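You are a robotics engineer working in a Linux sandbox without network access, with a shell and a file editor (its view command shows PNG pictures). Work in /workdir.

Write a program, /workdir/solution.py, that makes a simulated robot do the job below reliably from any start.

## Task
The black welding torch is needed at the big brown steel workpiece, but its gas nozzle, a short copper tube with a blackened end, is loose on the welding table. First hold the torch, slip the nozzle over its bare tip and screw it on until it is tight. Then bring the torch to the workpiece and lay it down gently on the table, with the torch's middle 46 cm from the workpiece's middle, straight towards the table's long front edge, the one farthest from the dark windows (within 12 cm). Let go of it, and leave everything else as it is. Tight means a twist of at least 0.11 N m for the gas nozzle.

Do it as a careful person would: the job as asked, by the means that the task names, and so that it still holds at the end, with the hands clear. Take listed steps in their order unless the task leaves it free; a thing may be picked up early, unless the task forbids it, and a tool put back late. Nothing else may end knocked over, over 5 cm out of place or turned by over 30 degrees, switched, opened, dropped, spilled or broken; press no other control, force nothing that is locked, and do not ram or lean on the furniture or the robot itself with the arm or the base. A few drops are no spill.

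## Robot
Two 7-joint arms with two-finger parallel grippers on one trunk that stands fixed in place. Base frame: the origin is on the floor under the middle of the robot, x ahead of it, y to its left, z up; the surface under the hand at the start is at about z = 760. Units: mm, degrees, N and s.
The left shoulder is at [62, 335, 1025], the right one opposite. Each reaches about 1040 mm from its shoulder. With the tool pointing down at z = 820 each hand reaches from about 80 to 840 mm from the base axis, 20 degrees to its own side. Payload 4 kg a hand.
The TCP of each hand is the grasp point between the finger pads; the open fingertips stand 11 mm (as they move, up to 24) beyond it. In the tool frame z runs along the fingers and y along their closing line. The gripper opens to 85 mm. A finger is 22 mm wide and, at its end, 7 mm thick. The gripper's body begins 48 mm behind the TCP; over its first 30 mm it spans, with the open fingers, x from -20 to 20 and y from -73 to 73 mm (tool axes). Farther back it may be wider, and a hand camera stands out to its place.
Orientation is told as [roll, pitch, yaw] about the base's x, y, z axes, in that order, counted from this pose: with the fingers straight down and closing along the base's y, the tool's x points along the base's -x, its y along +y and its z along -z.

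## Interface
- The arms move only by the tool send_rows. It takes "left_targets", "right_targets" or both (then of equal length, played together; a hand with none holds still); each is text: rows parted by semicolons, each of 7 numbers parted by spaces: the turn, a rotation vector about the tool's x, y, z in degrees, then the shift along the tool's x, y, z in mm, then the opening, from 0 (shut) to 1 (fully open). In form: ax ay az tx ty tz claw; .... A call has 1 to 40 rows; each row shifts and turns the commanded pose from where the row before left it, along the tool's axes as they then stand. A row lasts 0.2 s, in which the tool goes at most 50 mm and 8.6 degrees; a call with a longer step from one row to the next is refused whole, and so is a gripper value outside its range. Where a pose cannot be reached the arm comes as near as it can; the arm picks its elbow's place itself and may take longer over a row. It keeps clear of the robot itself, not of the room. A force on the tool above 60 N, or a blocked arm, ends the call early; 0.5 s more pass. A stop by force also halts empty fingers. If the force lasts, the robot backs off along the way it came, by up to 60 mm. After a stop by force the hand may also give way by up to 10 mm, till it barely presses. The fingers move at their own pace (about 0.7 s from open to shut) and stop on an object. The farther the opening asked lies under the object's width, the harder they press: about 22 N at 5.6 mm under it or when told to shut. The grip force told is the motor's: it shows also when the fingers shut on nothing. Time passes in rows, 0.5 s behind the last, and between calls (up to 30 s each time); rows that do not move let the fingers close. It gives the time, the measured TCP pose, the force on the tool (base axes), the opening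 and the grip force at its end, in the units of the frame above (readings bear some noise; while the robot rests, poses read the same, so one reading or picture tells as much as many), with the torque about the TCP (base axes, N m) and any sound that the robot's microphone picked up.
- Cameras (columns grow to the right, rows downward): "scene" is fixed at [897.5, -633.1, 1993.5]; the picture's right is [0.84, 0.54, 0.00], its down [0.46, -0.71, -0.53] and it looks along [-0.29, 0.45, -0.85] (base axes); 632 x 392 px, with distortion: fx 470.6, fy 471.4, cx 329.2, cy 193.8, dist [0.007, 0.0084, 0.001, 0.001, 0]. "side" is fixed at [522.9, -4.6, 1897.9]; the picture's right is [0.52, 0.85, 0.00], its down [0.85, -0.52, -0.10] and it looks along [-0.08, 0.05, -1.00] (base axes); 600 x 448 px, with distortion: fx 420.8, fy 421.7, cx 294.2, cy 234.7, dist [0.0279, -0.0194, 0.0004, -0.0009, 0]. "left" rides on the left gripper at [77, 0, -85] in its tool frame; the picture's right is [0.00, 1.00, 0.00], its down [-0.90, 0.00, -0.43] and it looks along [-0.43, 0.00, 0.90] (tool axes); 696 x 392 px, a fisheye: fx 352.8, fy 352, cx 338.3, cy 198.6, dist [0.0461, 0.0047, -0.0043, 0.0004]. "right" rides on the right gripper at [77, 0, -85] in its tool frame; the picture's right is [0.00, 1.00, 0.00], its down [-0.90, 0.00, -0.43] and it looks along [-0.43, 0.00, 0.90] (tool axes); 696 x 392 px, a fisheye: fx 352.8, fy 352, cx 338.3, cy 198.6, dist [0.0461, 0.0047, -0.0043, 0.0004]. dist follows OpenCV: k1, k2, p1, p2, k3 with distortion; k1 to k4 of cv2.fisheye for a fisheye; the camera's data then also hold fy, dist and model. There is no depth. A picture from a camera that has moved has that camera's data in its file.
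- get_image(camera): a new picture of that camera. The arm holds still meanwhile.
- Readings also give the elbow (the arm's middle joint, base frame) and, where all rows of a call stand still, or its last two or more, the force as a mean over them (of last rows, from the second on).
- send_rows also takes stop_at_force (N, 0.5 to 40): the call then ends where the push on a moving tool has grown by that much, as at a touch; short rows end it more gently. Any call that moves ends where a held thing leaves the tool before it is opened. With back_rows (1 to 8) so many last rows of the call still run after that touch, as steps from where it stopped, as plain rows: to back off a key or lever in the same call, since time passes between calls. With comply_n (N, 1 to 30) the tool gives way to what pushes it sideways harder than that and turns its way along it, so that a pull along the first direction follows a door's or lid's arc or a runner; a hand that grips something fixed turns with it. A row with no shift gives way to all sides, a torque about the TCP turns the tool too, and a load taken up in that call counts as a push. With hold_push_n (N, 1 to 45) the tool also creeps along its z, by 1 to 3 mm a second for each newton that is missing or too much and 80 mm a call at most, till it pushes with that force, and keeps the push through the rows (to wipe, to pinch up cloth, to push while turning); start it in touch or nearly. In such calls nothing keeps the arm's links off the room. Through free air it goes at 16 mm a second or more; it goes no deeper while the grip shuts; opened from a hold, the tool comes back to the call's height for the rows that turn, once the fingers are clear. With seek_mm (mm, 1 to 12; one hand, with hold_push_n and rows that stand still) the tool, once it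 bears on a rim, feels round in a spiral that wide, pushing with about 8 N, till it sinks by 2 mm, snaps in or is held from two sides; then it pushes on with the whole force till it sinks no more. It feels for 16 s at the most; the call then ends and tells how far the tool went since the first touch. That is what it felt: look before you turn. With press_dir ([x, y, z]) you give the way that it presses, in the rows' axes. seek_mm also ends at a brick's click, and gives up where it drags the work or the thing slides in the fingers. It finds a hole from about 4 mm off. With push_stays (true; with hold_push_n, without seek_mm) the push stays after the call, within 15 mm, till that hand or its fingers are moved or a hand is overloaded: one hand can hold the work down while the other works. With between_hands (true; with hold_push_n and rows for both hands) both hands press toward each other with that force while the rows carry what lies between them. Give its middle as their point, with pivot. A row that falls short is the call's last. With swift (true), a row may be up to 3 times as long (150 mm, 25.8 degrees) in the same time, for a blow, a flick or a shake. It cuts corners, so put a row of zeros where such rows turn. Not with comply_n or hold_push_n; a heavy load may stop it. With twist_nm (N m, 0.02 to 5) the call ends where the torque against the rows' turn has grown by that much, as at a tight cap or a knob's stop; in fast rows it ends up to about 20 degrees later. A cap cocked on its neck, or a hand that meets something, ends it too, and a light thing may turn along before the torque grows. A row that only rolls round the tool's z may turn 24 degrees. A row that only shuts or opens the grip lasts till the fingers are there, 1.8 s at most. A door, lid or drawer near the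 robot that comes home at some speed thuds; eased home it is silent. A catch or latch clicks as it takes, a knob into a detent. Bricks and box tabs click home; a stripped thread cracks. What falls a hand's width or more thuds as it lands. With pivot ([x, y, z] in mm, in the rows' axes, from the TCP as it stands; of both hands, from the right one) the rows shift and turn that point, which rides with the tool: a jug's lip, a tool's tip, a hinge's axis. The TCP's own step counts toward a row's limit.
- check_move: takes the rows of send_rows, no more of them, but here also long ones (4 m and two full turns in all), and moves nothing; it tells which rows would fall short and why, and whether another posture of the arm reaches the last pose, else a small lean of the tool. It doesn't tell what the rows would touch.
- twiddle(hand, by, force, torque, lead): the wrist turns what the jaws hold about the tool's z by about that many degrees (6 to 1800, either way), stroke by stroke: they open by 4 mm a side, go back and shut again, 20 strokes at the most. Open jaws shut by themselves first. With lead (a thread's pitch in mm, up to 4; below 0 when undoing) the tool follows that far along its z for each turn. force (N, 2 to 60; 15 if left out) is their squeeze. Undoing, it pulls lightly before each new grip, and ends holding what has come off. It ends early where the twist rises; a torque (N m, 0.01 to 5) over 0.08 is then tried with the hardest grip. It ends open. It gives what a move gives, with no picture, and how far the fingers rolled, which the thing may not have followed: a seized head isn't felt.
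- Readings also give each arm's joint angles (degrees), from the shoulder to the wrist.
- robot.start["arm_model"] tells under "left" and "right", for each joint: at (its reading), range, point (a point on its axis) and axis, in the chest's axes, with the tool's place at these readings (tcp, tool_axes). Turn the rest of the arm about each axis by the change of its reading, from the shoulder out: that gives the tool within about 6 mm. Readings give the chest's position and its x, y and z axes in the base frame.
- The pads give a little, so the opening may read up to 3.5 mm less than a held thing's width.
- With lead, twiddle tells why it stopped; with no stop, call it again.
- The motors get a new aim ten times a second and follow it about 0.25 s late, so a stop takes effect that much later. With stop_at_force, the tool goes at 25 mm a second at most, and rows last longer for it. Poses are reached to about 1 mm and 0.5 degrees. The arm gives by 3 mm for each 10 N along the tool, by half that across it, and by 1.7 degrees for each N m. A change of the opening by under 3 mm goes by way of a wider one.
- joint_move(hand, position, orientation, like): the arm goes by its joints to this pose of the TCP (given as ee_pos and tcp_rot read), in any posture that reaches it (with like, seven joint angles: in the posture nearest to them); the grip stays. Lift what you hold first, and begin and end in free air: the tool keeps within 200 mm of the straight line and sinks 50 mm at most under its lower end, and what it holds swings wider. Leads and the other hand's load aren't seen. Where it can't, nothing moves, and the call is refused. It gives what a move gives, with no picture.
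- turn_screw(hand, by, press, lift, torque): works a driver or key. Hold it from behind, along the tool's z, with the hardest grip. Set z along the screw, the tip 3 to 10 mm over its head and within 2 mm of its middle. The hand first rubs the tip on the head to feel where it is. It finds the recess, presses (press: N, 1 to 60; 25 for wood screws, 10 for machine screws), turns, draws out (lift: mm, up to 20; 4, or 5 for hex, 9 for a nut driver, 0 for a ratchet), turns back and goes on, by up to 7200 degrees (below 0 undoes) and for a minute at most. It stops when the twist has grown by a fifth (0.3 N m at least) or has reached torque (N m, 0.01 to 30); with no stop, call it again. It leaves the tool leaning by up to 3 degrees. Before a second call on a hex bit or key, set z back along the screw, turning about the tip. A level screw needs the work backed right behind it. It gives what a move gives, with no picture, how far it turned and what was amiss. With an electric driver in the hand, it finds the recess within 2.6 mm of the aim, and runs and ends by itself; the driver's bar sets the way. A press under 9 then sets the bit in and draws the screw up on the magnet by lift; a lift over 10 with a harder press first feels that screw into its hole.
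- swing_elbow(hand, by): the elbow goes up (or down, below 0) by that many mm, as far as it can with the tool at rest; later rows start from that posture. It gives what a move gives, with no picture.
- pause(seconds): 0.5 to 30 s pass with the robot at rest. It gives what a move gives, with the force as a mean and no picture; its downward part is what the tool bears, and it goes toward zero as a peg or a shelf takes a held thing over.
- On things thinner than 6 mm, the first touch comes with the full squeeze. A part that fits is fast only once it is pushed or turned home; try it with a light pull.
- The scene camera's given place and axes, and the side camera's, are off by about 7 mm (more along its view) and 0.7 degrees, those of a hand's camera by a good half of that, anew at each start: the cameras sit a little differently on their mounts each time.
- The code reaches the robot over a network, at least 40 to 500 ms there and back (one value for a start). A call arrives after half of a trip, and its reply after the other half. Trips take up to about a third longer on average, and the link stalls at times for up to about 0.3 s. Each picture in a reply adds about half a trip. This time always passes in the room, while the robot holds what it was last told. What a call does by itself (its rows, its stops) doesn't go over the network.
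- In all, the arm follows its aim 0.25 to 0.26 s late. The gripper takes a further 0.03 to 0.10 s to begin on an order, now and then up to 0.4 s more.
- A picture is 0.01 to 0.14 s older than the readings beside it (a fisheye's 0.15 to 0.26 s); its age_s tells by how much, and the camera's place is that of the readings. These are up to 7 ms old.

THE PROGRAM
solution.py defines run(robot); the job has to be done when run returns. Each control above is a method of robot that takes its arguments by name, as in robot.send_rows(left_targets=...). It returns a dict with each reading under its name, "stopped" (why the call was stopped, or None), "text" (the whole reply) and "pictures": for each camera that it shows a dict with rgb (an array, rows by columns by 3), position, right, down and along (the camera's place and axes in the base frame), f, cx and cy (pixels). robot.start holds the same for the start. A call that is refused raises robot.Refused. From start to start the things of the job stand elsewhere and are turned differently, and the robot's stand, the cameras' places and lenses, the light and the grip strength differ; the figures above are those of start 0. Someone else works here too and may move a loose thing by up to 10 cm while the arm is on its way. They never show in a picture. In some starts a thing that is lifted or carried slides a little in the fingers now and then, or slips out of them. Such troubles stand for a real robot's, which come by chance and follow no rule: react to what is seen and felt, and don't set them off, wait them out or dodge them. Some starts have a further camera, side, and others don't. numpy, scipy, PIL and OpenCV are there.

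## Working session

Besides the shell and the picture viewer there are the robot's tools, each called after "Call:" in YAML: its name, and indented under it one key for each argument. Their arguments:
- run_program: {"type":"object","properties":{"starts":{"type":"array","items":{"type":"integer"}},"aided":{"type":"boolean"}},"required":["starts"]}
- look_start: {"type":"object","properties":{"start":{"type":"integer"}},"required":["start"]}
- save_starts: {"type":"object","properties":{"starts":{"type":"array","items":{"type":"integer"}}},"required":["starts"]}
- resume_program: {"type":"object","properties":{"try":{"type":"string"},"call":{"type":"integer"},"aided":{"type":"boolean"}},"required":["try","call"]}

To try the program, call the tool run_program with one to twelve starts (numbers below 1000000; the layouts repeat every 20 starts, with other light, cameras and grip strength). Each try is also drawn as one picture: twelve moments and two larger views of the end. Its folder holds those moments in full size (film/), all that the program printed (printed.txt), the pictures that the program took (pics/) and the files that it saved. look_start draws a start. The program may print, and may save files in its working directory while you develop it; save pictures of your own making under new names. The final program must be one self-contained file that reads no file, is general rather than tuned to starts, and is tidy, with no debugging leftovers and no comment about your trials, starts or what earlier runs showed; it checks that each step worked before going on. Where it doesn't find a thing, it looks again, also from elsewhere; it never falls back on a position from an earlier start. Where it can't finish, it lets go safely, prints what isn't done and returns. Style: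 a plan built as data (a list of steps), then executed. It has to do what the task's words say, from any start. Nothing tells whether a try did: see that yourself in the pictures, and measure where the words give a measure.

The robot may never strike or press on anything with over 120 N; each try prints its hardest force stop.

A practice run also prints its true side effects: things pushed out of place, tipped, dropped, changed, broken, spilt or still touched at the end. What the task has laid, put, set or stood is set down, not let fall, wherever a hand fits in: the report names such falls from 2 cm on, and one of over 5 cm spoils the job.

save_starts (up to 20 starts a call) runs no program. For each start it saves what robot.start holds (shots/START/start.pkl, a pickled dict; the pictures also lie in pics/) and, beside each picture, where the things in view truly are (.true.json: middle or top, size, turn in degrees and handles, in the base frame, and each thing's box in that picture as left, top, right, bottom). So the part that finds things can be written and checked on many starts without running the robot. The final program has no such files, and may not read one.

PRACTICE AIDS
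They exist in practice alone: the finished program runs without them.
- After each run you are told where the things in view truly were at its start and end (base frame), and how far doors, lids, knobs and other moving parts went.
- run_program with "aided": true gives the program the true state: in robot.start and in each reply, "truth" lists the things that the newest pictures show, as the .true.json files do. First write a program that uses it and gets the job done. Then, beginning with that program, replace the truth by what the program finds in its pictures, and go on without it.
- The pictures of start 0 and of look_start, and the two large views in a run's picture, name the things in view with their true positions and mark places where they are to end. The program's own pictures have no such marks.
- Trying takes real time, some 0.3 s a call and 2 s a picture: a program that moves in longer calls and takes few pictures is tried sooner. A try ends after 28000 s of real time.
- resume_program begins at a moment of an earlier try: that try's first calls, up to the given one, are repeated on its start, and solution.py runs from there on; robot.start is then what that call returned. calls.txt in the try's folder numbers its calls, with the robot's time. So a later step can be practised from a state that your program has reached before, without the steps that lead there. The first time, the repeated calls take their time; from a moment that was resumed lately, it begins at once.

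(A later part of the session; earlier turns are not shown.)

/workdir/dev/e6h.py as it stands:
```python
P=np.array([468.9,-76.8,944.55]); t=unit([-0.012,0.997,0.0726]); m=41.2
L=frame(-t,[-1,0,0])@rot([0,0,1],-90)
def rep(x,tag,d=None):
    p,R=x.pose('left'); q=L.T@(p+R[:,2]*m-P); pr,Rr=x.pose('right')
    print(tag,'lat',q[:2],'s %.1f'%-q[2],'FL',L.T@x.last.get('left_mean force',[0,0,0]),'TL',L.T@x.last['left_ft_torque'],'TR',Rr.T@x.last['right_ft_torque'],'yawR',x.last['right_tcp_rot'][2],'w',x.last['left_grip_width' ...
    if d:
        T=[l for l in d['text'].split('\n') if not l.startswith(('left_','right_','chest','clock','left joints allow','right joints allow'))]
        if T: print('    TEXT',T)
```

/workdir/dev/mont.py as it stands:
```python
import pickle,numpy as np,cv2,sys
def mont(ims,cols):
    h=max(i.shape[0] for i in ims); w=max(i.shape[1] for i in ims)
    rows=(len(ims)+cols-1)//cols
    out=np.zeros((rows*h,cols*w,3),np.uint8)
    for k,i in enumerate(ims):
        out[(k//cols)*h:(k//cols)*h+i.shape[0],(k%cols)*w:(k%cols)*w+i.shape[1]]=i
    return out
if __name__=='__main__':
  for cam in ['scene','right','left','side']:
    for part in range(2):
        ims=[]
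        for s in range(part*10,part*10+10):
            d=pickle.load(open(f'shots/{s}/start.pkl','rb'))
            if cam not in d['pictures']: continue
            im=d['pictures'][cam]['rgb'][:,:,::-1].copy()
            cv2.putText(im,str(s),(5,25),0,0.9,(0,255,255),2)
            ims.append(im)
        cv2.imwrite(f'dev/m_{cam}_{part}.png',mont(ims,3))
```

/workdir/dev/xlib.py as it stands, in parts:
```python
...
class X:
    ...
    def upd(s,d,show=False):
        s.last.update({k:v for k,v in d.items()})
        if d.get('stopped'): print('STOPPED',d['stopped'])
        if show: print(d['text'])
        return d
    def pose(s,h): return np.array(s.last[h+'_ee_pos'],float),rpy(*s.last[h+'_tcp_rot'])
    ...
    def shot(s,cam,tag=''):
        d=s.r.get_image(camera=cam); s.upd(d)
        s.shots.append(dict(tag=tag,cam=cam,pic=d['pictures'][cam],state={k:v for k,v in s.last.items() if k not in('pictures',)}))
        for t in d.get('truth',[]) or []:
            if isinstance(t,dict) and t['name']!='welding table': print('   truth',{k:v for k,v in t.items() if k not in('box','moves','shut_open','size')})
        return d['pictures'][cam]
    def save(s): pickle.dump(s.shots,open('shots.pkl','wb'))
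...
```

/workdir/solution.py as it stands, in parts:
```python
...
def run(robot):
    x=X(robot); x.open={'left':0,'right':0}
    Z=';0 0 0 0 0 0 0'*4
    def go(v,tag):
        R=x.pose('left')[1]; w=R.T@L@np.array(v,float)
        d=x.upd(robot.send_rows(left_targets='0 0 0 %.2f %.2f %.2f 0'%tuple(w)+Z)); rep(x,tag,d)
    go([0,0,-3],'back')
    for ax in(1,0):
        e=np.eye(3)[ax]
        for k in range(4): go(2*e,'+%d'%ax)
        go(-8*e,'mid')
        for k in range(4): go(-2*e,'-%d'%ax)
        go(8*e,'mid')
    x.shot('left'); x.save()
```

Call:
resume_program:
  try: "009_start0"
  call: 83
  aided: true

```text
start 0: the program ran to its end; ended at 150 s after 22 calls; force stops 0; side effects: torch is still touched; torch/cap is still touched; picture: runs/010_start0/film.png
truly, at the start (base frame, mm): welding torch middle [471.0, -327.0, 771.0], turned -90.0 degrees; welding table top [686.0, -72.0, 760.0], turned -90.0 degrees; torch trigger middle [506.0, -313.0, 774.0], slid to -0.0 (shut 0.0, open 4.0); gas nozzle middle [500.0, -30.0, 793.0], turned -90.0 degrees
truly, at the end (base frame, mm): welding torch middle [582.0, -184.0, 948.0], turned -180.0 degrees; welding table top [686.0, -72.0, 760.0], turned -90.0 degrees; gas nozzle middle [469.0, -11.0, 949.0], turned -174.0 degrees; torch trigger middle [596.0, -219.0, 947.0], slid to -0.0 (shut 0.0, open 4.0)
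truly, parts that move: torch trigger slides from 0 (shut) to 4 (open) mm: -0 at the start, -0 to -0 on the way, -0 at the end
-0.28] yawR -43.8 w 22.9 36.8 J7 170.5
mid lat [0.15 0.13] s 32.5 FL [-0.53 -0.22 -0.23] TL [-0.04 -0.04 -0.02] TR [-0.01 -0.18 -0.  ] yawR -44.5 w 22.9 36.8 J7 171.7
-1 lat [-0.07 -2.37] s 32.8 FL [-0.54 -0.07 -0.14] TL [ 0.02 -0.02 -0.02] TR [-0.01 -0.16 -0.01] yawR -44.5 w 22.9 36.8 J7 172.1
-1 lat [ 0.62 -4.77] s 32.8 FL [-0.62 -0.09 -0.28] TL [ 0.01 -0.01  0.02] TR [ 0.   -0.11  0.  ] yawR -44.5 w 22.9 36.8 J7 172.3
-1 lat [ 0.25 -6.57] s 32.3 FL [-0.99  0.17  0.02] TL [-0.03  0.01 -0.04] TR [ 0.01 -0.12 -0.02] yawR -44.5 w 22.9 36.8 J7 172.5
-1 lat [ 0.37 -8.09] s 32.1 FL [-0.52  0.97 -0.35] TL [-0.06 -0.03 -0.03] TR [-0.02 -0.23  0.14] yawR -44.8 w 22.9 36.8 J7 172.9
mid lat [-0.35 -0.17] s 32.5 FL [-0.77  0.1   0.34] TL [-0.03 -0.   -0.02] TR [-0.02 -0.11 -0.06] yawR -44.5 w 22.9 36.8 J7 171.8
+0 lat [ 1.76 -0.67] s 32.4 FL [-0.45 -0.36 -0.02] TL [ 0.01 -0.01 -0.07] TR [ 0.02 -0.12 -0.06] yawR -44.5 w 22.9 36.8 J7 171.6
+0 lat [ 3.52 -0.57] s 32.9 FL [-1.07 -0.29  0.12] TL [ 0.02 -0.04 -0.  ] TR [-0.01  0.03 -0.04] yawR -44.4 w 22.9 36.8 J7 171.4
+0 lat [ 5.35 -0.82] s 33.3 FL [-1.79 -0.26  0.02] TL [ 0.01 -0.02  0.02] TR [-0.08  0.12  0.03] yawR -44.4 w 22.9 36.8 J7 171.2
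+0 lat [ 7.79 -0.52] s 32.8 FL [-1.7  -0.11 -0.38] TL [ 0.01 -0.08  0.03] TR [-0.11  0.18  0.03] yawR -44.4 w 22.9 36.8 J7 170.8
mid lat [-0.52 -0.96] s 32.0 FL [-0.81 -0.15  0.2 ] TL [-0.01 -0.02  0.  ] TR [ 0.   -0.15 -0.03] yawR -44.4 w 22.9 36.8 J7 171.9
-0 lat [-2.25 -0.57] s 32.3 FL [-0.82  0.21  0.36] TL [ 0.04  0.05 -0.02] TR [-0.02 -0.16 -0.07] yawR -44.4 w 22.9 36.8 J7 172.1
-0 lat [-3.6  -0.55] s 33.0 FL [-0.96 -0.09 -0.05] TL [-0.03  0.    0.01] TR [ 0.01 -0.19 -0.03] yawR -44.4 w 22.9 36.8 J7 172.3
-0 lat [-6.44 -0.4 ] s 32.8 FL [-0.03 -0.26 -0.18] TL [-0.01  0.01  0.02] TR [ 0.04 -0.22 -0.17] yawR -44.3 w 22.9 36.8 J7 172.6
-0 lat [-7.22 -0.7 ] s 32.6 FL [-0.2   0.07 -0.15] TL [0.01 0.04 0.01] TR [ 0.06 -0.24 -0.15] yawR -44.3 w 22.9 36.8 J7 172.8
mid lat [ 0.52 -0.87] s 32.8 FL [-0.33  0.1   0.02] TL [ 0.03 -0.   -0.  ] TR [-0.02 -0.11  0.  ] yawR -44.5 w 22.9 36.8 J7 171.8
   truth {'name': 'welding torch', 'centre': [582.0, -184.0, 948.0], 'yaw': -180.0, 'tilt': 85, 'foot_top_z': [900.0, 997.0], 'handles': [[621.0, -278.0, 946.0]]}
   truth {'name': 'gas nozzle', 'centre': [469.0, -11.0, 949.0], 'yaw': -174.0, 'tilt': 86, 'foot_top_z': [931.0, 968.0]}
   truth {'name': 'torch trigger', 'centre': [596.0, -219.0, 947.0], 'axis': [-0.69, -0.71, -0.15], 'now': -0.0}
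```

```bash
cd /workdir; grep -v truth runs/010_start0/printed.txt | cut -c1-130|head -4
```

```text
back lat [0.2  0.12] s 33.2 FL [-0.86  0.1  -0.14] TL [-0.02  0.01 -0.01] TR [-0.01 -0.12 -0.02] yawR -44.5 w 22.9 36.8 J7 171.8
+1 lat [-0.2   1.55] s 33.2 FL [-0.81 -0.77  0.15] TL [ 0.06 -0.03 -0.  ] TR [-0.   -0.03 -0.08] yawR -44.3 w 22.9 36.8 J7 171.5
+1 lat [0.5  3.25] s 33.3 FL [-0.67 -1.44  0.45] TL [ 0.02 -0.05 -0.01] TR [-0.03  0.12 -0.18] yawR -44.1 w 22.9 36.8 J7 171.1
+1 lat [-0.02  4.85] s 33.5 FL [-1.02 -1.79  0.46] TL [ 0.05 -0.03  0.02] TR [ 0.02  0.14 -0.22] yawR -43.9 w 22.9 36.8 J7 170.9
```

```bash
cd /workdir; cat > dev/e6.py <<'E'
def run(robot):
    x=X(robot); x.open={'left':0,'right':0}
    Z=';0 0 0 0 0 0 0'*3
    def go(v,tag):
        R=x.pose('left')[1]; w=R.T@L@np.array(v,float)
        d=x.upd(robot.send_rows(left_targets='0 0 0 %.2f %.2f %.2f 0'%tuple(w)+Z)); rep(x,tag,d)
    go([-1,-2.4,0],'centre')
    for k in range(16):
        go([0,0,3],'in')
        if -(L.T@x.last['left_mean force'])[2]>2: break
    x.shot('left'); x.save()
E
cat dev/xlib.py dev/e6h.py dev/e6.py > solution.py; tail -1 runs/010_start0/calls.txt
```

```text
105 149.5 s get_image
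```

Call:
resume_program:
  try: "010_start0"
  call: 105
  aided: true

```text
start 0: the program ran to its end; ended at 172 s after 15 calls; force stops 0; side effects: torch is still touched; torch/cap is still touched; picture: runs/011_start0/film.png
truly, at the start (base frame, mm): welding torch middle [471.0, -327.0, 771.0], turned -90.0 degrees; welding table top [686.0, -72.0, 760.0], turned -90.0 degrees; torch trigger middle [506.0, -313.0, 774.0], slid to -0.0 (shut 0.0, open 4.0); gas nozzle middle [500.0, -30.0, 793.0], turned -90.0 degrees
truly, at the end (base frame, mm): welding torch middle [583.0, -186.0, 949.0], turned -180.0 degrees; welding table top [686.0, -72.0, 760.0], turned -90.0 degrees; gas nozzle middle [471.0, -48.0, 945.0], turned -173.0 degrees; torch trigger middle [597.0, -221.0, 948.0], slid to -0.0 (shut 0.0, open 4.0)
truly, parts that move: torch trigger slides from 0 (shut) to 4 (open) mm: -0 at the start, -0 to -0 on the way, -0 at the end
centre lat [-0.47 -3.07] s 32.6 FL [-0.89  0.05 -0.13] TL [-0.02  0.01 -0.01] TR [-0.01 -0.12 -0.01] yawR -44.5 w 22.9 36.8 J7 172.2
in lat [-0.73 -3.13] s 29.4 FL [-0.71 -0.07  0.03] TL [-0.01 -0.04  0.  ] TR [-0.03 -0.17 -0.04] yawR -44.5 w 22.9 36.8 J7 172.0
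in lat [-0.69 -3.41] s 27.4 FL [-0.67 -0.34  0.21] TL [ 0.03 -0.02  0.01] TR [ 0.   -0.11  0.  ] yawR -44.5 w 22.9 36.8 J7 171.9
in lat [ 0.19 -3.36] s 23.6 FL [-0.81 -0.06 -0.2 ] TL [ 0.01 -0.04 -0.02] TR [-0.01 -0.07  0.02] yawR -44.5 w 22.9 36.8 J7 171.4
in lat [-0.83 -3.63] s 21.2 FL [-0.64  0.09 -0.08] TL [-0.03  0.04 -0.01] TR [ 0.   -0.11  0.02] yawR -44.5 w 22.9 36.8 J7 171.4
in lat [-1.02 -3.3 ] s 18.1 FL [-0.85 -0.18  0.15] TL [ 0.04 -0.03 -0.06] TR [ 0.02 -0.15 -0.03] yawR -44.5 w 22.9 36.8 J7 171.1
in lat [-0.99 -3.86] s 15.0 FL [-0.69 -0.1   0.1 ] TL [ 0.04 -0.06 -0.02] TR [-0.01 -0.11 -0.02] yawR -44.5 w 22.9 36.8 J7 170.9
in lat [-0.88 -3.22] s 12.1 FL [-0.89  0.1   0.36] TL [-0.03 -0.05  0.04] TR [ 0.01 -0.1  -0.03] yawR -44.5 w 22.9 36.8 J7 170.6
in lat [-0.95 -3.99] s 9.0 FL [-0.77 -0.04 -0.06] TL [-0.03 -0.01  0.02] TR [-0.01 -0.14 -0.03] yawR -44.5 w 22.9 36.8 J7 170.4
in lat [-0.92 -3.05] s 5.8 FL [-0.76  0.19  0.25] TL [-0.02 -0.04 -0.03] TR [ 0.04 -0.12  0.01] yawR -44.5 w 22.9 36.8 J7 170.1
in lat [-1.41 -2.71] s 2.9 FL [-0.85 -0.2   0.03] TL [ 0.03 -0.01 -0.01] TR [-0.01 -0.1  -0.04] yawR -44.5 w 22.9 36.8 J7 169.8
in lat [-1.55 -2.99] s 0.8 FL [-0.92 -0.28  0.34] TL [-0.   -0.02  0.  ] TR [-0.03 -0.07 -0.01] yawR -44.4 w 22.9 36.8 J7 169.6
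in lat [-1.61 -3.3 ] s -1.9 FL [-1.36  1.26 -1.96] TL [ 0.03 -0.07  0.03] TR [ 0.01 -0.04 -0.16] yawR -44.4 w 22.9 36.8 J7 169.4
in lat [-1.41 -2.82] s -4.1 FL [-1.85  1.84 -5.18] TL [ 0.09 -0.14 -0.01] TR [ 0.02  0.03 -0.31] yawR -44.1 w 22.9 36.8 J7 168.8
   truth {'name': 'welding torch', 'centre': [583.0, -186.0, 949.0], 'yaw': -180.0, 'tilt': 86, 'foot_top_z': [900.0, 997.0], 'handles': [[623.0, -281.0, 946.0]]}
   truth {'name': 'gas nozzle', 'centre': [471.0, -48.0, 945.0], 'yaw': -173.0, 'tilt': 86, 'foot_top_z': [926.0, 964.0]}
   truth {'name': 'torch trigger', 'centre': [597.0, -221.0, 948.0], 'axis': [-0.69, -0.71, -0.15], 'now': -0.0}
```

```bash
cd /workdir && ls . dev runs && cat dev/xlib.py && cat dev/e6h.py && cat dev/e6.py && cat dev/cam.py
```

```text
.:
dev
pics
runs
shots
solution.py
start0

dev:
a.png
c1.py
c2.py
c3.py
c4.py
c5.py
c6.py
c7.py
c8.py
cam.py
e1.py
e2.py
e3.py
e4.py
e5.py
e6.py
e6h.py
m_left_0.png
m_left_1.png
m_right_0.png
m_right_1.png
m_scene_0.png
m_scene_1.png
m_side_0.png
m_side_1.png
mont.py
xlib.py

runs:
002_start1
003_start0
004_start0
005_start0
006_start0
007_start0
008_start0
009_start0
010_start0
011_start0
import pickle, time
import numpy as np, cv2
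from scipy.spatial.transform import Rotation as Rot
np.set_printoptions(precision=2,suppress=True,linewidth=160)
R0=np.diag([-1.,1.,-1.])
def rpy(r,p,y): return Rot.from_euler('xyz',[r,p,y],degrees=True).as_matrix()@R0
def torpy(R): return Rot.from_matrix(R@R0).as_euler('xyz',degrees=True)
def unit(v): v=np.asarray(v,float); return v/np.linalg.norm(v)
def frame(z,x):
    z=unit(z); x=unit(np.asarray(x,float)-z*np.dot(x,z)); return np.column_stack([x,np.cross(z,x),z])
class X:
    def __init__(s,robot):
        s.r=robot; s.last=dict(robot.start); s.open={h:min(1,s.last[h+'_grip_width']/85) for h in('left','right')}; s.shots=[]
    def upd(s,d,show=False):
        s.last.update({k:v for k,v in d.items()})
        if d.get('stopped'): print('STOPPED',d['stopped'])
        if show: print(d['text'])
        return d
    def pose(s,h): return np.array(s.last[h+'_ee_pos'],float),rpy(*s.last[h+'_tcp_rot'])
    def rows(s,h,p,R,op,step=40,ang=8,n=None):
        p0,Ra=s.pose(h)
        p=np.asarray(p,float)
        rv=Rot.from_matrix(Ra.T@R).as_rotvec()
        n=n or int(max(1,np.ceil(np.linalg.norm(p-p0)/step),np.ceil(np.degrees(np.linalg.norm(rv))/ang)))
        out=[]
        for i in range(n):
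            Ri=Ra@Rot.from_rotvec(rv*i/n).as_matrix()
            t=Ri.T@(p-p0)/n
            out.append(' '.join('%.3f'%v for v in [*np.degrees(rv/n),*t,op]))
        return out
    def move(s,h,p,R=None,op=None,step=40,ang=8,show=False,**kw):
        if R is None: R=s.pose(h)[1]
        if op is not None: s.open[h]=op
        rows=s.rows(h,p,R,s.open[h],step,ang)
        for i in range(0,len(rows),40):
            d=s.upd(s.r.send_rows(**{h+'_targets':';'.join(rows[i:i+40])},**kw),show)
            if d.get('stopped'): break
        q,Q=s.pose(h)
        print('move',h,np.asarray(p,float),'err',q-p,'rot',np.degrees(Rot.from_matrix(Q@R.T).as_rotvec()),'F',s.last[h+'_ft_force'],s.last[h+'_ft_torque'],'w',s.last[h+'_grip_width'],'t',s.last['clock'])
        return d
    def grip(s,h,op,show=False):
        s.open[h]=op
        d=s.upd(s.r.send_rows(**{h+'_targets':'0 0 0 0 0 0 %.3f'%op}),show)
        print('grip',h,s.last[h+'_grip_width'],s.last[h+'_finger_force'],s.last[h+'_ft_force'])
        return d
    def shot(s,cam,tag=''):
        d=s.r.get_image(camera=cam); s.upd(d)
        s.shots.append(dict(tag=tag,cam=cam,pic=d['pictures'][cam],state={k:v for k,v in s.last.items() if k not in('pictures',)}))
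        for t in d.get('truth',[]) or []:
            if isinstance(t,dict) and t['name']!='welding table': print('   truth',{k:v for k,v in t.items() if k not in('box','moves','shut_open','size')})
        return d['pictures'][cam]
    def save(s): pickle.dump(s.shots,open('shots.pkl','wb'))
def rot(axis,deg): return Rot.from_rotvec(unit(axis)*np.radians(deg)).as_matrix()
def J(x,h): print('   joints',h,x.last[h+'_joint angles'],x.last[h+'_elbow'])
def ttorch(truth):
    T={t['name']:t for t in truth}
    G=np.array(T['welding torch']['handles'][0]); ey=-unit(T['torch trigger']['axis'])
    ex=unit(np.array(T['welding torch']['centre'])-G-37.5*ey); ey=unit(ey-ex*(ex@ey))
    return G,np.column_stack([ex,ey,np.cross(ex,ey)])
def loads(x,h,tag,cam=None):
    x.upd(x.r.pause(seconds=0.6)); p,R=x.pose(h); F=np.array(x.last[h+'_mean force']); tq=np.array(x.last[h+'_ft_torque'])
    d=x.r.get_image(camera=cam or h); x.upd(d); x.shots.append(dict(tag=tag,cam=cam or h,pic=d['pictures'][cam or h],state={k:v for k,v in x.last.items() if k!='pictures'}))
    try:
        G,T=ttorch(d['truth']); rel=(R.T@(G-p),Rot.from_matrix(R.T@T).as_euler('xyz',degrees=True))
    except Exception as e: rel=repr(e)
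    print('LOAD',tag,'F',F,'tq(tool)',R.T@tq,'w',x.last[h+'_grip_width'],'rel',*rel,'J',x.last[h+'_joint angles'])
P=np.array([468.9,-76.8,944.55]); t=unit([-0.012,0.997,0.0726]); m=41.2
L=frame(-t,[-1,0,0])@rot([0,0,1],-90)
def rep(x,tag,d=None):
    p,R=x.pose('left'); q=L.T@(p+R[:,2]*m-P); pr,Rr=x.pose('right')
    print(tag,'lat',q[:2],'s %.1f'%-q[2],'FL',L.T@x.last.get('left_mean force',[0,0,0]),'TL',L.T@x.last['left_ft_torque'],'TR',Rr.T@x.last['right_ft_torque'],'yawR',x.last['right_tcp_rot'][2],'w',x.last['left_grip_width'],x.last['right_grip_width'],'J7',x.last['left_joint angles'][6])
    if d:
        T=[l for l in d['text'].split('\n') if not l.startswith(('left_','right_','chest','clock','left joints allow','right joints allow'))]
        if T: print('    TEXT',T)
def run(robot):
    x=X(robot); x.open={'left':0,'right':0}
    Z=';0 0 0 0 0 0 0'*3
    def go(v,tag):
        R=x.pose('left')[1]; w=R.T@L@np.array(v,float)
        d=x.upd(robot.send_rows(left_targets='0 0 0 %.2f %.2f %.2f 0'%tuple(w)+Z)); rep(x,tag,d)
    go([-1,-2.4,0],'centre')
    for k in range(16):
        go([0,0,3],'in')
        if -(L.T@x.last['left_mean force'])[2]>2: break
    x.shot('left'); x.save()
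import numpy as np, cv2
from scipy.spatial.transform import Rotation as Rot
from scipy.optimize import least_squares
from scipy import ndimage
np.set_printoptions(precision=2,suppress=True,linewidth=160)
class View:
    def __init__(s,pic,fix=None):
        s.pic=pic; s.rgb=pic['rgb']
        A=np.column_stack([pic['right'],pic['down'],pic['along']]).astype(float)
        s.A0=Rot.from_matrix(A).as_matrix(); s.o0=np.array(pic['position'],float)
        s.f=np.array([pic['f'],pic.get('fy',pic['f'])]); s.c=np.array([pic['cx'],pic['cy']])
        s.k=np.array(pic.get('dist',[0]*5),float); s.fish=pic.get('model')=='fisheye'
        s.setfix(np.zeros(6) if fix is None else fix)
    def setfix(s,fix):
        s.o=s.o0+s.A0@fix[:3]; s.A=s.A0@Rot.from_rotvec(np.radians(fix[3:6])).as_matrix()
    def project(s,P):
        q=(np.asarray(P,float)-s.o)@s.A
        k=s.k
        if s.fish:
            r=np.hypot(q[...,0],q[...,1])+1e-9; t=np.arctan2(r,q[...,2]); t2=t*t
            d=t*(1+t2*(k[0]+t2*(k[1]+t2*(k[2]+t2*k[3]))))
            return q[...,:2]*(d/r)[...,None]*s.f+s.c
        z=np.maximum(q[...,2],1e-3); x=q[...,0]/z;y=q[...,1]/z;r2=x*x+y*y
        g=1+r2*(k[0]+r2*(k[1]+r2*k[4]))
        return np.stack([x*g+2*k[2]*x*y+k[3]*(r2+2*x*x),y*g+k[2]*(r2+2*y*y)+2*k[3]*x*y],-1)*s.f+s.c
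    def rays(s,uv):
        uv=np.asarray(uv,float); m=(uv-s.c)/s.f; k=s.k
        if s.fish:
            d=np.linalg.norm(m,axis=-1)+1e-12; t=d.copy()
            for _ in range(10):
                t2=t*t; t=d/(1+t2*(k[0]+t2*(k[1]+t2*(k[2]+t2*k[3]))))
            q=np.concatenate([m*(np.sin(t)/d)[...,None],np.cos(t)[...,None]],-1)
        else:
            n=cv2.undistortPoints(m.reshape(-1,1,2),np.eye(3),k).reshape(m.shape)
            q=np.concatenate([n,np.ones(n.shape[:-1]+(1,))],-1); q/=np.linalg.norm(q,axis=-1,keepdims=True)
        return q@s.A.T
    def on_plane(s,uv,z):
        d=s.rays(uv); return s.o+d*((z-s.o[2])/d[...,2])[...,None]
    def sample(s,P,img=None):
        uv=s.project(P).astype(np.float32)
        return cv2.remap(s.rgb if img is None else img,uv[...,0],uv[...,1],cv2.INTER_CUBIC)
    def plane(s,o,ex,ey,us,vs):
        P=np.asarray(o,float)+np.asarray(ex,float)*us[None,:,None]+np.asarray(ey,float)*vs[:,None,None]
        return s.sample(P)
def holes(v,z=760):
    g=cv2.cvtColor(v.rgb,cv2.COLOR_RGB2GRAY).astype(np.float32)
    bg=cv2.morphologyEx(cv2.GaussianBlur(g,(0,0),2),cv2.MORPH_CLOSE,cv2.getStructuringElement(cv2.MORPH_ELLIPSE,(61,61)))
    bg=cv2.medianBlur(g.astype(np.uint8),91).astype(np.float32)
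    m=(g<0.5*bg).astype(np.uint8)
    cs,_=cv2.findContours(m,cv2.RETR_EXTERNAL,cv2.CHAIN_APPROX_NONE)
    out=[]
    for c in cs:
        c=c[:,0].astype(float)
        if len(c)<16 or c.min()<1 or c[:,0].max()>g.shape[1]-2 or c[:,1].max()>g.shape[0]-2: continue
        d=v.rays(c)
        if d[:,2].max()>-0.6: continue
        P=v.on_plane(c,z)[:,:2]
        m0=P.mean(0);Q=P-m0
        sol=np.linalg.lstsq(np.c_[2*Q,np.ones(len(Q))],(Q**2).sum(1),rcond=None)[0]
        r=np.sqrt(sol[2]+sol[0]**2+sol[1]**2); e=np.std(np.linalg.norm(Q-sol[:2],axis=1))
        if 6<r<10 and e<0.6: out.append([*v.project(np.r_[m0+sol[:2],z]),r,e])
    return np.array(out).reshape(-1,4)
def unit(v): v=np.asarray(v,float); return v/np.linalg.norm(v)
def basis(t):
    a=unit(np.cross(t,[0,0,1] if abs(t[2])<0.9 else [1,0,0])); return a,np.cross(t,a)
def gap(o,D,P,t,prof):
    c=D@t; s2=np.maximum(1-c*c,1e-6); q=o-P
    w=np.cross(t,D)@q/np.sqrt(s2); s=(q@t-c*(D@q))/s2
    k=np.maximum(abs(c),0.15); out=np.full(len(D),1e3)
    for s0,s1,r0,r1 in prof:
        sc=np.clip(s,s0,s1); r=r0+(r1-r0)*(sc-s0)/(s1-s0); u=(s-sc)*np.sqrt(s2)/k
        Q=np.hypot(u,w)+1e-9
        out=np.minimum(out,(Q-r)*Q/(np.hypot(u/k,w)+1e-9))
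    return out
def warm(v,white):
    im=v.rgb.astype(np.float32)/white*128
    return (im[...,0]-im[...,2])/(im[...,0]+im[...,2]+25)
def fit_tube(views,masks,P,t,prof,margins=(6,2.5)):
    for margin in margins:
        data=[]
        for v,m in zip(views,masks):
            yy,xx=np.mgrid[:m.shape[0],:m.shape[1]]
            D=v.rays(np.stack([xx,yy],-1).reshape(-1,2)); sel=(gap(v.o,D,P,t,prof)<margin)&(m.ravel()>=0)
            data.append((v,D[sel],m.ravel()[sel],max(np.linalg.norm(P-v.o)/v.f[0]*0.6,margin/8)))
        a,b=basis(t)
        def pose(x): return P+x[:3],unit(t+(x[3]*a+x[4]*b)/50)
        def res(x):
            p,u=pose(x)
            return np.concatenate([m-1/(1+np.exp(np.clip((gap(v.o,D,p,u,prof)-x[5])/sg,-30,30))) for v,D,m,sg in data]+[x[:5]*0.05])
        r=least_squares(res,np.zeros(6),loss='soft_l1',f_scale=0.3,diff_step=None,max_nfev=30)
        P,t=pose(r.x)
    return P,t,r.x[5],np.sqrt(np.mean(r.fun**2))
TIP=[(0,31,5.6,5.6),(31,63,3.1,2.5)]
```

```bash
cd /workdir && tail -30 runs/011_start0/calls.txt | cut -c1-220; cat runs/011_start0/printed.txt | tail -40; cat dev/c7.py; cat dev/c8.py
```

```text
91 125.7 s send_rows
92 127.5 s send_rows
93 129.1 s send_rows
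94 130.9 s send_rows
95 132.7 s send_rows
96 134.5 s send_rows
97 136.2 s send_rows
98 137.9 s send_rows
99 139.7 s send_rows
100 141.6 s send_rows
101 143.3 s send_rows
102 145.0 s send_rows
103 146.8 s send_rows
104 148.6 s send_rows
105 148.8 s get_image
106 150.6 s send_rows
107 152.2 s send_rows
108 153.8 s send_rows
109 155.4 s send_rows
110 157.0 s send_rows
111 158.6 s send_rows
112 160.1 s send_rows
113 161.7 s send_rows
114 163.3 s send_rows
115 164.8 s send_rows
116 166.4 s send_rows
117 168.0 s send_rows
118 169.6 s send_rows
119 171.1 s send_rows
120 171.4 s get_image
centre lat [-0.47 -3.07] s 32.6 FL [-0.89  0.05 -0.13] TL [-0.02  0.01 -0.01] TR [-0.01 -0.12 -0.01] yawR -44.5 w 22.9 36.8 J7 172.2
in lat [-0.73 -3.13] s 29.4 FL [-0.71 -0.07  0.03] TL [-0.01 -0.04  0.  ] TR [-0.03 -0.17 -0.04] yawR -44.5 w 22.9 36.8 J7 172.0
in lat [-0.69 -3.41] s 27.4 FL [-0.67 -0.34  0.21] TL [ 0.03 -0.02  0.01] TR [ 0.   -0.11  0.  ] yawR -44.5 w 22.9 36.8 J7 171.9
in lat [ 0.19 -3.36] s 23.6 FL [-0.81 -0.06 -0.2 ] TL [ 0.01 -0.04 -0.02] TR [-0.01 -0.07  0.02] yawR -44.5 w 22.9 36.8 J7 171.4
in lat [-0.83 -3.63] s 21.2 FL [-0.64  0.09 -0.08] TL [-0.03  0.04 -0.01] TR [ 0.   -0.11  0.02] yawR -44.5 w 22.9 36.8 J7 171.4
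in lat [-1.02 -3.3 ] s 18.1 FL [-0.85 -0.18  0.15] TL [ 0.04 -0.03 -0.06] TR [ 0.02 -0.15 -0.03] yawR -44.5 w 22.9 36.8 J7 171.1
in lat [-0.99 -3.86] s 15.0 FL [-0.69 -0.1   0.1 ] TL [ 0.04 -0.06 -0.02] TR [-0.01 -0.11 -0.02] yawR -44.5 w 22.9 36.8 J7 170.9
in lat [-0.88 -3.22] s 12.1 FL [-0.89  0.1   0.36] TL [-0.03 -0.05  0.04] TR [ 0.01 -0.1  -0.03] yawR -44.5 w 22.9 36.8 J7 170.6
in lat [-0.95 -3.99] s 9.0 FL [-0.77 -0.04 -0.06] TL [-0.03 -0.01  0.02] TR [-0.01 -0.14 -0.03] yawR -44.5 w 22.9 36.8 J7 170.4
in lat [-0.92 -3.05] s 5.8 FL [-0.76  0.19  0.25] TL [-0.02 -0.04 -0.03] TR [ 0.04 -0.12  0.01] yawR -44.5 w 22.9 36.8 J7 170.1
in lat [-1.41 -2.71] s 2.9 FL [-0.85 -0.2   0.03] TL [ 0.03 -0.01 -0.01] TR [-0.01 -0.1  -0.04] yawR -44.5 w 22.9 36.8 J7 169.8
in lat [-1.55 -2.99] s 0.8 FL [-0.92 -0.28  0.34] TL [-0.   -0.02  0.  ] TR [-0.03 -0.07 -0.01] yawR -44.4 w 22.9 36.8 J7 169.6
in lat [-1.61 -3.3 ] s -1.9 FL [-1.36  1.26 -1.96] TL [ 0.03 -0.07  0.03] TR [ 0.01 -0.04 -0.16] yawR -44.4 w 22.9 36.8 J7 169.4
in lat [-1.41 -2.82] s -4.1 FL [-1.85  1.84 -5.18] TL [ 0.09 -0.14 -0.01] TR [ 0.02  0.03 -0.31] yawR -44.1 w 22.9 36.8 J7 168.8
   truth {'name': 'welding torch', 'centre': [583.0, -186.0, 949.0], 'yaw': -180.0, 'tilt': 86, 'foot_top_z': [900.0, 997.0], 'handles': [[623.0, -281.0, 946.0]]}
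   truth {'name': 'gas nozzle', 'centre': [471.0, -48.0, 945.0], 'yaw': -173.0, 'tilt': 86, 'foot_top_z': [926.0, 964.0]}
   truth {'name': 'torch trigger', 'centre': [597.0, -221.0, 948.0], 'axis': [-0.69, -0.71, -0.15], 'now': -0.0}
import sys;sys.path.insert(0,'dev')
from cam import *
import pickle
R0=np.diag([-1.,1.,-1.])
st=pickle.load(open('shots/0/start.pkl','rb'))
SS={r:pickle.load(open(f'runs/{r}_start0/shots.pkl','rb')) for r in('003','004','006')}
pics=[st['pictures']['left']]+[s['pic'] for r in SS for s in SS[r] if s['cam']=='left']
V=[View(p,np.array([-0.72,2.9,3.08,-0.09,0.16,-0.86])) for p in pics];H=[holes(v) for v in V]
k=[i for i,h in enumerate(H) if len(h)>=6]; V=[V[i] for i in k];H=[H[i] for i in k]
def res(x,fz=0):
    out=[]
    for v,h in zip(V,H):
        v.setfix(x[:6]); P=v.on_plane(h[:,:2],760+x[9]*fz)[:,:2]-[500,0]
        c,s=np.cos(x[8]/1000),np.sin(x[8]/1000)
        Q=P@np.array([[c,-s],[s,c]])-x[6:8]
        out.append(((Q+25.4)%50.8-25.4).ravel()*(30/max(30,len(h)))**.5)
    return np.concatenate(out)
for fz in(0,1):
    r=least_squares(res,np.array([-0.72,2.9,3.08,-0.09,0.16,-0.86,-3.5,4.4,0,0]),args=(fz,),loss='cauchy',f_scale=0.4)
    print(r.x,np.median(abs(r.fun)))
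    k=0
    for v,h in zip(V,H):
        e=r.fun[k:k+2*len(h)].reshape(-1,2);k+=2*len(h); 
        if fz: print('     ',len(h),v.o,v.A[:,2],np.median(e,0),np.median(abs(e)))
    FL=r.x[:6]; zt=760+r.x[9]*fz
    white=np.median(SS['006'][0]['pic']['rgb'][:250].reshape(-1,3),0)
    NOZ=[(0,38,11.3,11.3)]
    W=[View(s['pic'],FL) for s in (SS['003'][2],SS['003'][3],SS['004'][0],SS['004'][2],SS['006'][1])]
    M=[np.clip((warm(v,white)-0.08)/0.2,0,1) for v in W]
    print('nozzle',fit_tube(W,M,np.array([500,-30,760.]),np.array([0,0,1.]),NOZ))
    W=[View(s['pic'],FL) for s in SS['006'][5:11]]
    M=[np.clip((warm(v,white)-0.08)/0.2,0,1) for v in W]
    for m in M: m[200:]=-1
    for idx in([0,1],[1,2],[3,4],[4,5],range(6)):
        print('tip',fit_tube([W[i] for i in idx],[M[i] for i in idx],np.array([470.1,-77.06,944.15]),unit([-0.012,0.997,0.0726]),TIP))
    v=View(SS['006'][1]['pic'],FL); print('cam',v.o,v.o0,SS['006'][1]['state']['left_ee_pos'])
import sys;sys.path.insert(0,'dev')
from cam import *
from mont import mont
import pickle
SS={r:pickle.load(open(f'runs/{r}_start0/shots.pkl','rb')) for r in('003','004','006','007')}
FL=np.array([-1.02,1.56,4.35,-0.22,-0.02,-0.49])
white=np.median(SS['006'][0]['pic']['rgb'][:250].reshape(-1,3),0)
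NOZ=[(0,2,10,11.4),(2,41,11.4,11.4),(41,66,11.4,9.3)]
W=[View(s['pic'],FL) for s in (SS['003'][2],SS['003'][3],SS['004'][0],SS['004'][2],SS['006'][1])]
def nontable(v):
    b=v.rgb[...,2].astype(np.float32); bg=cv2.medianBlur(v.rgb[...,2].copy(),151).astype(np.float32)
    return np.clip((0.75-b/bg)/0.4,0,1)
M=[nontable(v) for v in W]
for idx in([0,1],[1,2],[2,3],[1,4],range(5)):
    P,t,dr,e=fit_tube([W[i] for i in idx],[M[i] for i in idx],np.array([500,-30,760.]),np.array([0,0,1.]),NOZ); print(P,P+t*66,dr,e)
ims=[]
for v,m in zip(W,M):
    u=v.project(P+30*t); k=352*50/np.linalg.norm(P+30*t-v.o); yy,xx=np.mgrid[-k:k:340j,-k:k:340j]; uv=np.stack([xx+u[0],yy+u[1]],-1).astype(np.float32)
    g=gap(v.o,v.rays(uv.reshape(-1,2)),P,t,NOZ).reshape(xx.shape)
    c=cv2.remap(v.rgb,uv[...,0],uv[...,1],cv2.INTER_CUBIC); c[abs(g)<0.12]=(0,255,0); ims.append(c)
cv2.imwrite('dev/a.png',mont(ims,5)[:,:,::-1])
```

```bash
cd /workdir && cat > dev/e7.py <<'EOF'
def run(robot):
    x=X(robot); x.open={'left':0,'right':0}
    Z=';0 0 0 0 0 0 0'*3
    def go(v,tag):
        R=x.pose('left')[1]; w=R.T@L@np.array(v,float)
        d=x.upd(robot.send_rows(left_targets='0 0 0 %.2f %.2f %.2f 0'%tuple(w)+Z)); rep(x,tag,d)
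    go([1.0,-1.5,-1.5],'relax')
    for k in range(4):
        d=x.upd(robot.twiddle(hand='left',by=540,force=15,torque=0.16,lead=1.5)); rep(x,'twiddle',d); print(list(d.keys()))
        x.shot('left'); x.shot('right')
        if 'tight' in d['text'] or 'twist' in d['text']: pass
    x.save()
EOF
cat dev/xlib.py dev/e6h.py dev/e7.py > solution.py
```

```text
(no output)
```

Call:
resume_program:
  try: "011_start0"
  call: 120
  aided: true

```text
start 0: the program ran to its end; ended at 265 s after 13 calls; force stops 0; side effects: torch is still touched; picture: runs/012_start0/film.png
truly, at the start (base frame, mm): welding torch middle [471.0, -327.0, 771.0], turned -90.0 degrees; welding table top [686.0, -72.0, 760.0], turned -90.0 degrees; torch trigger middle [506.0, -313.0, 774.0], slid to -0.0 (shut 0.0, open 4.0); gas nozzle middle [500.0, -30.0, 793.0], turned -90.0 degrees
truly, at the end (base frame, mm): welding torch middle [583.0, -183.0, 944.0], turned 180.0 degrees; welding table top [686.0, -72.0, 760.0], turned -90.0 degrees; gas nozzle middle [474.0, -46.0, 934.0], turned 4.0 degrees; torch trigger middle [597.0, -219.0, 944.0], slid to -0.0 (shut 0.0, open 4.0)
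truly, parts that move: torch trigger slides from 0 (shut) to 4 (open) mm: -0 at the start, -0 to -0 on the way, -0 at the end
force', 'right_ft_torque', 'right_grip_width', 'right_finger_force', 'right_joint angles', 'right_elbow', 'chest position', 'chest axes', 'fingers rolled', 'strokes', 'truth', 'pictures']
   truth {'name': 'welding torch', 'centre': [583.0, -183.0, 944.0], 'yaw': 180.0, 'tilt': 87, 'foot_top_z': [897.0, 992.0], 'handles': [[622.0, -278.0, 945.0]]}
   truth {'name': 'gas nozzle', 'centre': [474.0, -47.0, 935.0], 'yaw': 4.0, 'tilt': 87, 'foot_top_z': [917.0, 953.0]}
   truth {'name': 'torch trigger', 'centre': [597.0, -219.0, 944.0], 'axis': [-0.7, -0.7, -0.15], 'now': -0.0}
   truth {'name': 'welding torch', 'centre': [583.0, -183.0, 944.0], 'yaw': 180.0, 'tilt': 87, 'foot_top_z': [897.0, 992.0], 'handles': [[622.0, -278.0, 945.0]]}
   truth {'name': 'gas nozzle', 'centre': [474.0, -47.0, 935.0], 'yaw': 4.0, 'tilt': 87, 'foot_top_z': [917.0, 953.0]}
   truth {'name': 'torch trigger', 'centre': [597.0, -219.0, 944.0], 'axis': [-0.7, -0.7, -0.15], 'now': -0.0}
STOPPED the twist at the wrist rose to the torque asked for
twiddle lat [-5.83 -6.02] s -2.5 FL [-0.13 -0.01 -0.04] TL [-0.    0.01 -0.02] TR [ 0.07 -0.28 -0.08] yawR -44.5 w 32.6 36.8 J7 64.2
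    TEXT ['fingers rolled: 1.0', 'strokes: 2', 'stopped: the twist at the wrist rose to the torque asked for']
['stopped', 'text', 'clock', 'left_ee_pos', 'left_tcp_rot', 'left_ft_force', 'left_mean force', 'left_ft_torque', 'left_grip_width', 'left_finger_force', 'left_joint angles', 'left_elbow', 'right_ee_pos', 'right_tcp_rot', 'right_ft_force', 'right_mean force', 'right_ft_torque', 'right_grip_width', 'right_finger_force', 'right_joint angles', 'right_elbow', 'chest position', 'chest axes', 'fingers rolled', 'strokes', 'truth', 'pictures']
   truth {'name': 'welding torch', 'centre': [583.0, -183.0, 944.0], 'yaw': 180.0, 'tilt': 87, 'foot_top_z': [897.0, 991.0], 'handles': [[622.0, -278.0, 945.0]]}
   truth {'name': 'gas nozzle', 'centre': [474.0, -46.0, 934.0], 'yaw': 4.0, 'tilt': 87, 'foot_top_z': [916.0, 952.0]}
   truth {'name': 'torch trigger', 'centre': [597.0, -219.0, 944.0], 'axis': [-0.7, -0.7, -0.15], 'now': -0.0}
   truth {'name': 'welding torch', 'centre': [583.0, -183.0, 944.0], 'yaw': 180.0, 'tilt': 87, 'foot_top_z': [897.0, 991.0], 'handles': [[622.0, -278.0, 945.0]]}
   truth {'name': 'gas nozzle', 'centre': [474.0, -46.0, 934.0], 'yaw': 4.0, 'tilt': 87, 'foot_top_z': [916.0, 952.0]}
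   truth {'name': 'torch trigger', 'centre': [597.0, -219.0, 944.0], 'axis': [-0.7, -0.7, -0.15], 'now': -0.0}
```

```bash
cd /workdir && grep -v "truth\|^\['stopped" runs/012_start0/printed.txt; tail -14 runs/012_start0/calls.txt; grep "gas nozzle" runs/012_start0/printed.txt
```

```text
relax lat [-0.69 -3.88] s -3.1 FL [-2.03  2.45 -4.31] TL [-0.03 -0.09 -0.02] TR [ 0.04  0.   -0.17] yawR -44.4 w 22.9 36.8 J7 169.2
twiddle lat [-3.77 -1.78] s -2.7 FL [-0.27 -0.04  0.01] TL [-0.04 -0.02 -0.01] TR [ 0.03 -0.25 -0.01] yawR -44.5 w 36.2 36.8 J7 164.7
    TEXT ['the left upper arm leant on something, up to 9 N', 'fingers rolled: 540.0', 'strokes: 4']
STOPPED the twist at the wrist rose to the torque asked for
twiddle lat [-4.67 -4.53] s -2.0 FL [-0.02 -0.12  0.04] TL [0.01 0.   0.01] TR [ 0.04 -0.24 -0.06] yawR -44.5 w 35.1 36.8 J7 60.9
    TEXT ['the left upper arm leant on something, up to 13 N', 'fingers rolled: 11.0', 'strokes: 2', 'stopped: the twist at the wrist rose to the torque asked for']
STOPPED the twist at the wrist rose to the torque asked for
twiddle lat [-6.22 -5.56] s -2.2 FL [-0.42  0.19 -0.03] TL [ 0.02  0.02 -0.02] TR [ 0.06 -0.19 -0.07] yawR -44.5 w 32.6 36.8 J7 63.9
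    TEXT ['fingers rolled: 2.0', 'strokes: 2', 'stopped: the twist at the wrist rose to the torque asked for']
STOPPED the twist at the wrist rose to the torque asked for
twiddle lat [-5.83 -6.02] s -2.5 FL [-0.13 -0.01 -0.04] TL [-0.    0.01 -0.02] TR [ 0.07 -0.28 -0.08] yawR -44.5 w 32.6 36.8 J7 64.2
    TEXT ['fingers rolled: 1.0', 'strokes: 2', 'stopped: the twist at the wrist rose to the torque asked for']
120 171.2 s get_image
121 172.9 s send_rows
122 217.5 s twiddle
123 217.8 s get_image
124 218.2 s get_image
125 239.6 s twiddle
126 239.9 s get_image
127 240.3 s get_image
128 251.7 s twiddle
129 252.0 s get_image
130 252.4 s get_image
131 263.9 s twiddle
132 264.2 s get_image
133 264.8 s get_image
   truth {'name': 'gas nozzle', 'centre': [473.0, -47.0, 938.0], 'yaw': 7.0, 'tilt': 86, 'foot_top_z': [921.0, 956.0]}
   truth {'name': 'gas nozzle', 'centre': [473.0, -47.0, 938.0], 'yaw': 7.0, 'tilt': 86, 'foot_top_z': [920.0, 956.0]}
   truth {'name': 'gas nozzle', 'centre': [474.0, -47.0, 937.0], 'yaw': 5.0, 'tilt': 87, 'foot_top_z': [918.0, 955.0]}
   truth {'name': 'gas nozzle', 'centre': [474.0, -47.0, 936.0], 'yaw': 5.0, 'tilt': 87, 'foot_top_z': [918.0, 955.0]}
   truth {'name': 'gas nozzle', 'centre': [474.0, -47.0, 935.0], 'yaw': 4.0, 'tilt': 87, 'foot_top_z': [917.0, 953.0]}
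   truth {'name': 'gas nozzle', 'centre': [474.0, -47.0, 935.0], 'yaw': 4.0, 'tilt': 87, 'foot_top_z': [917.0, 953.0]}
   truth {'name': 'gas nozzle', 'centre': [474.0, -46.0, 934.0], 'yaw': 4.0, 'tilt': 87, 'foot_top_z': [916.0, 952.0]}
   truth {'name': 'gas nozzle', 'centre': [474.0, -46.0, 934.0], 'yaw': 4.0, 'tilt': 87, 'foot_top_z': [916.0, 952.0]}
```

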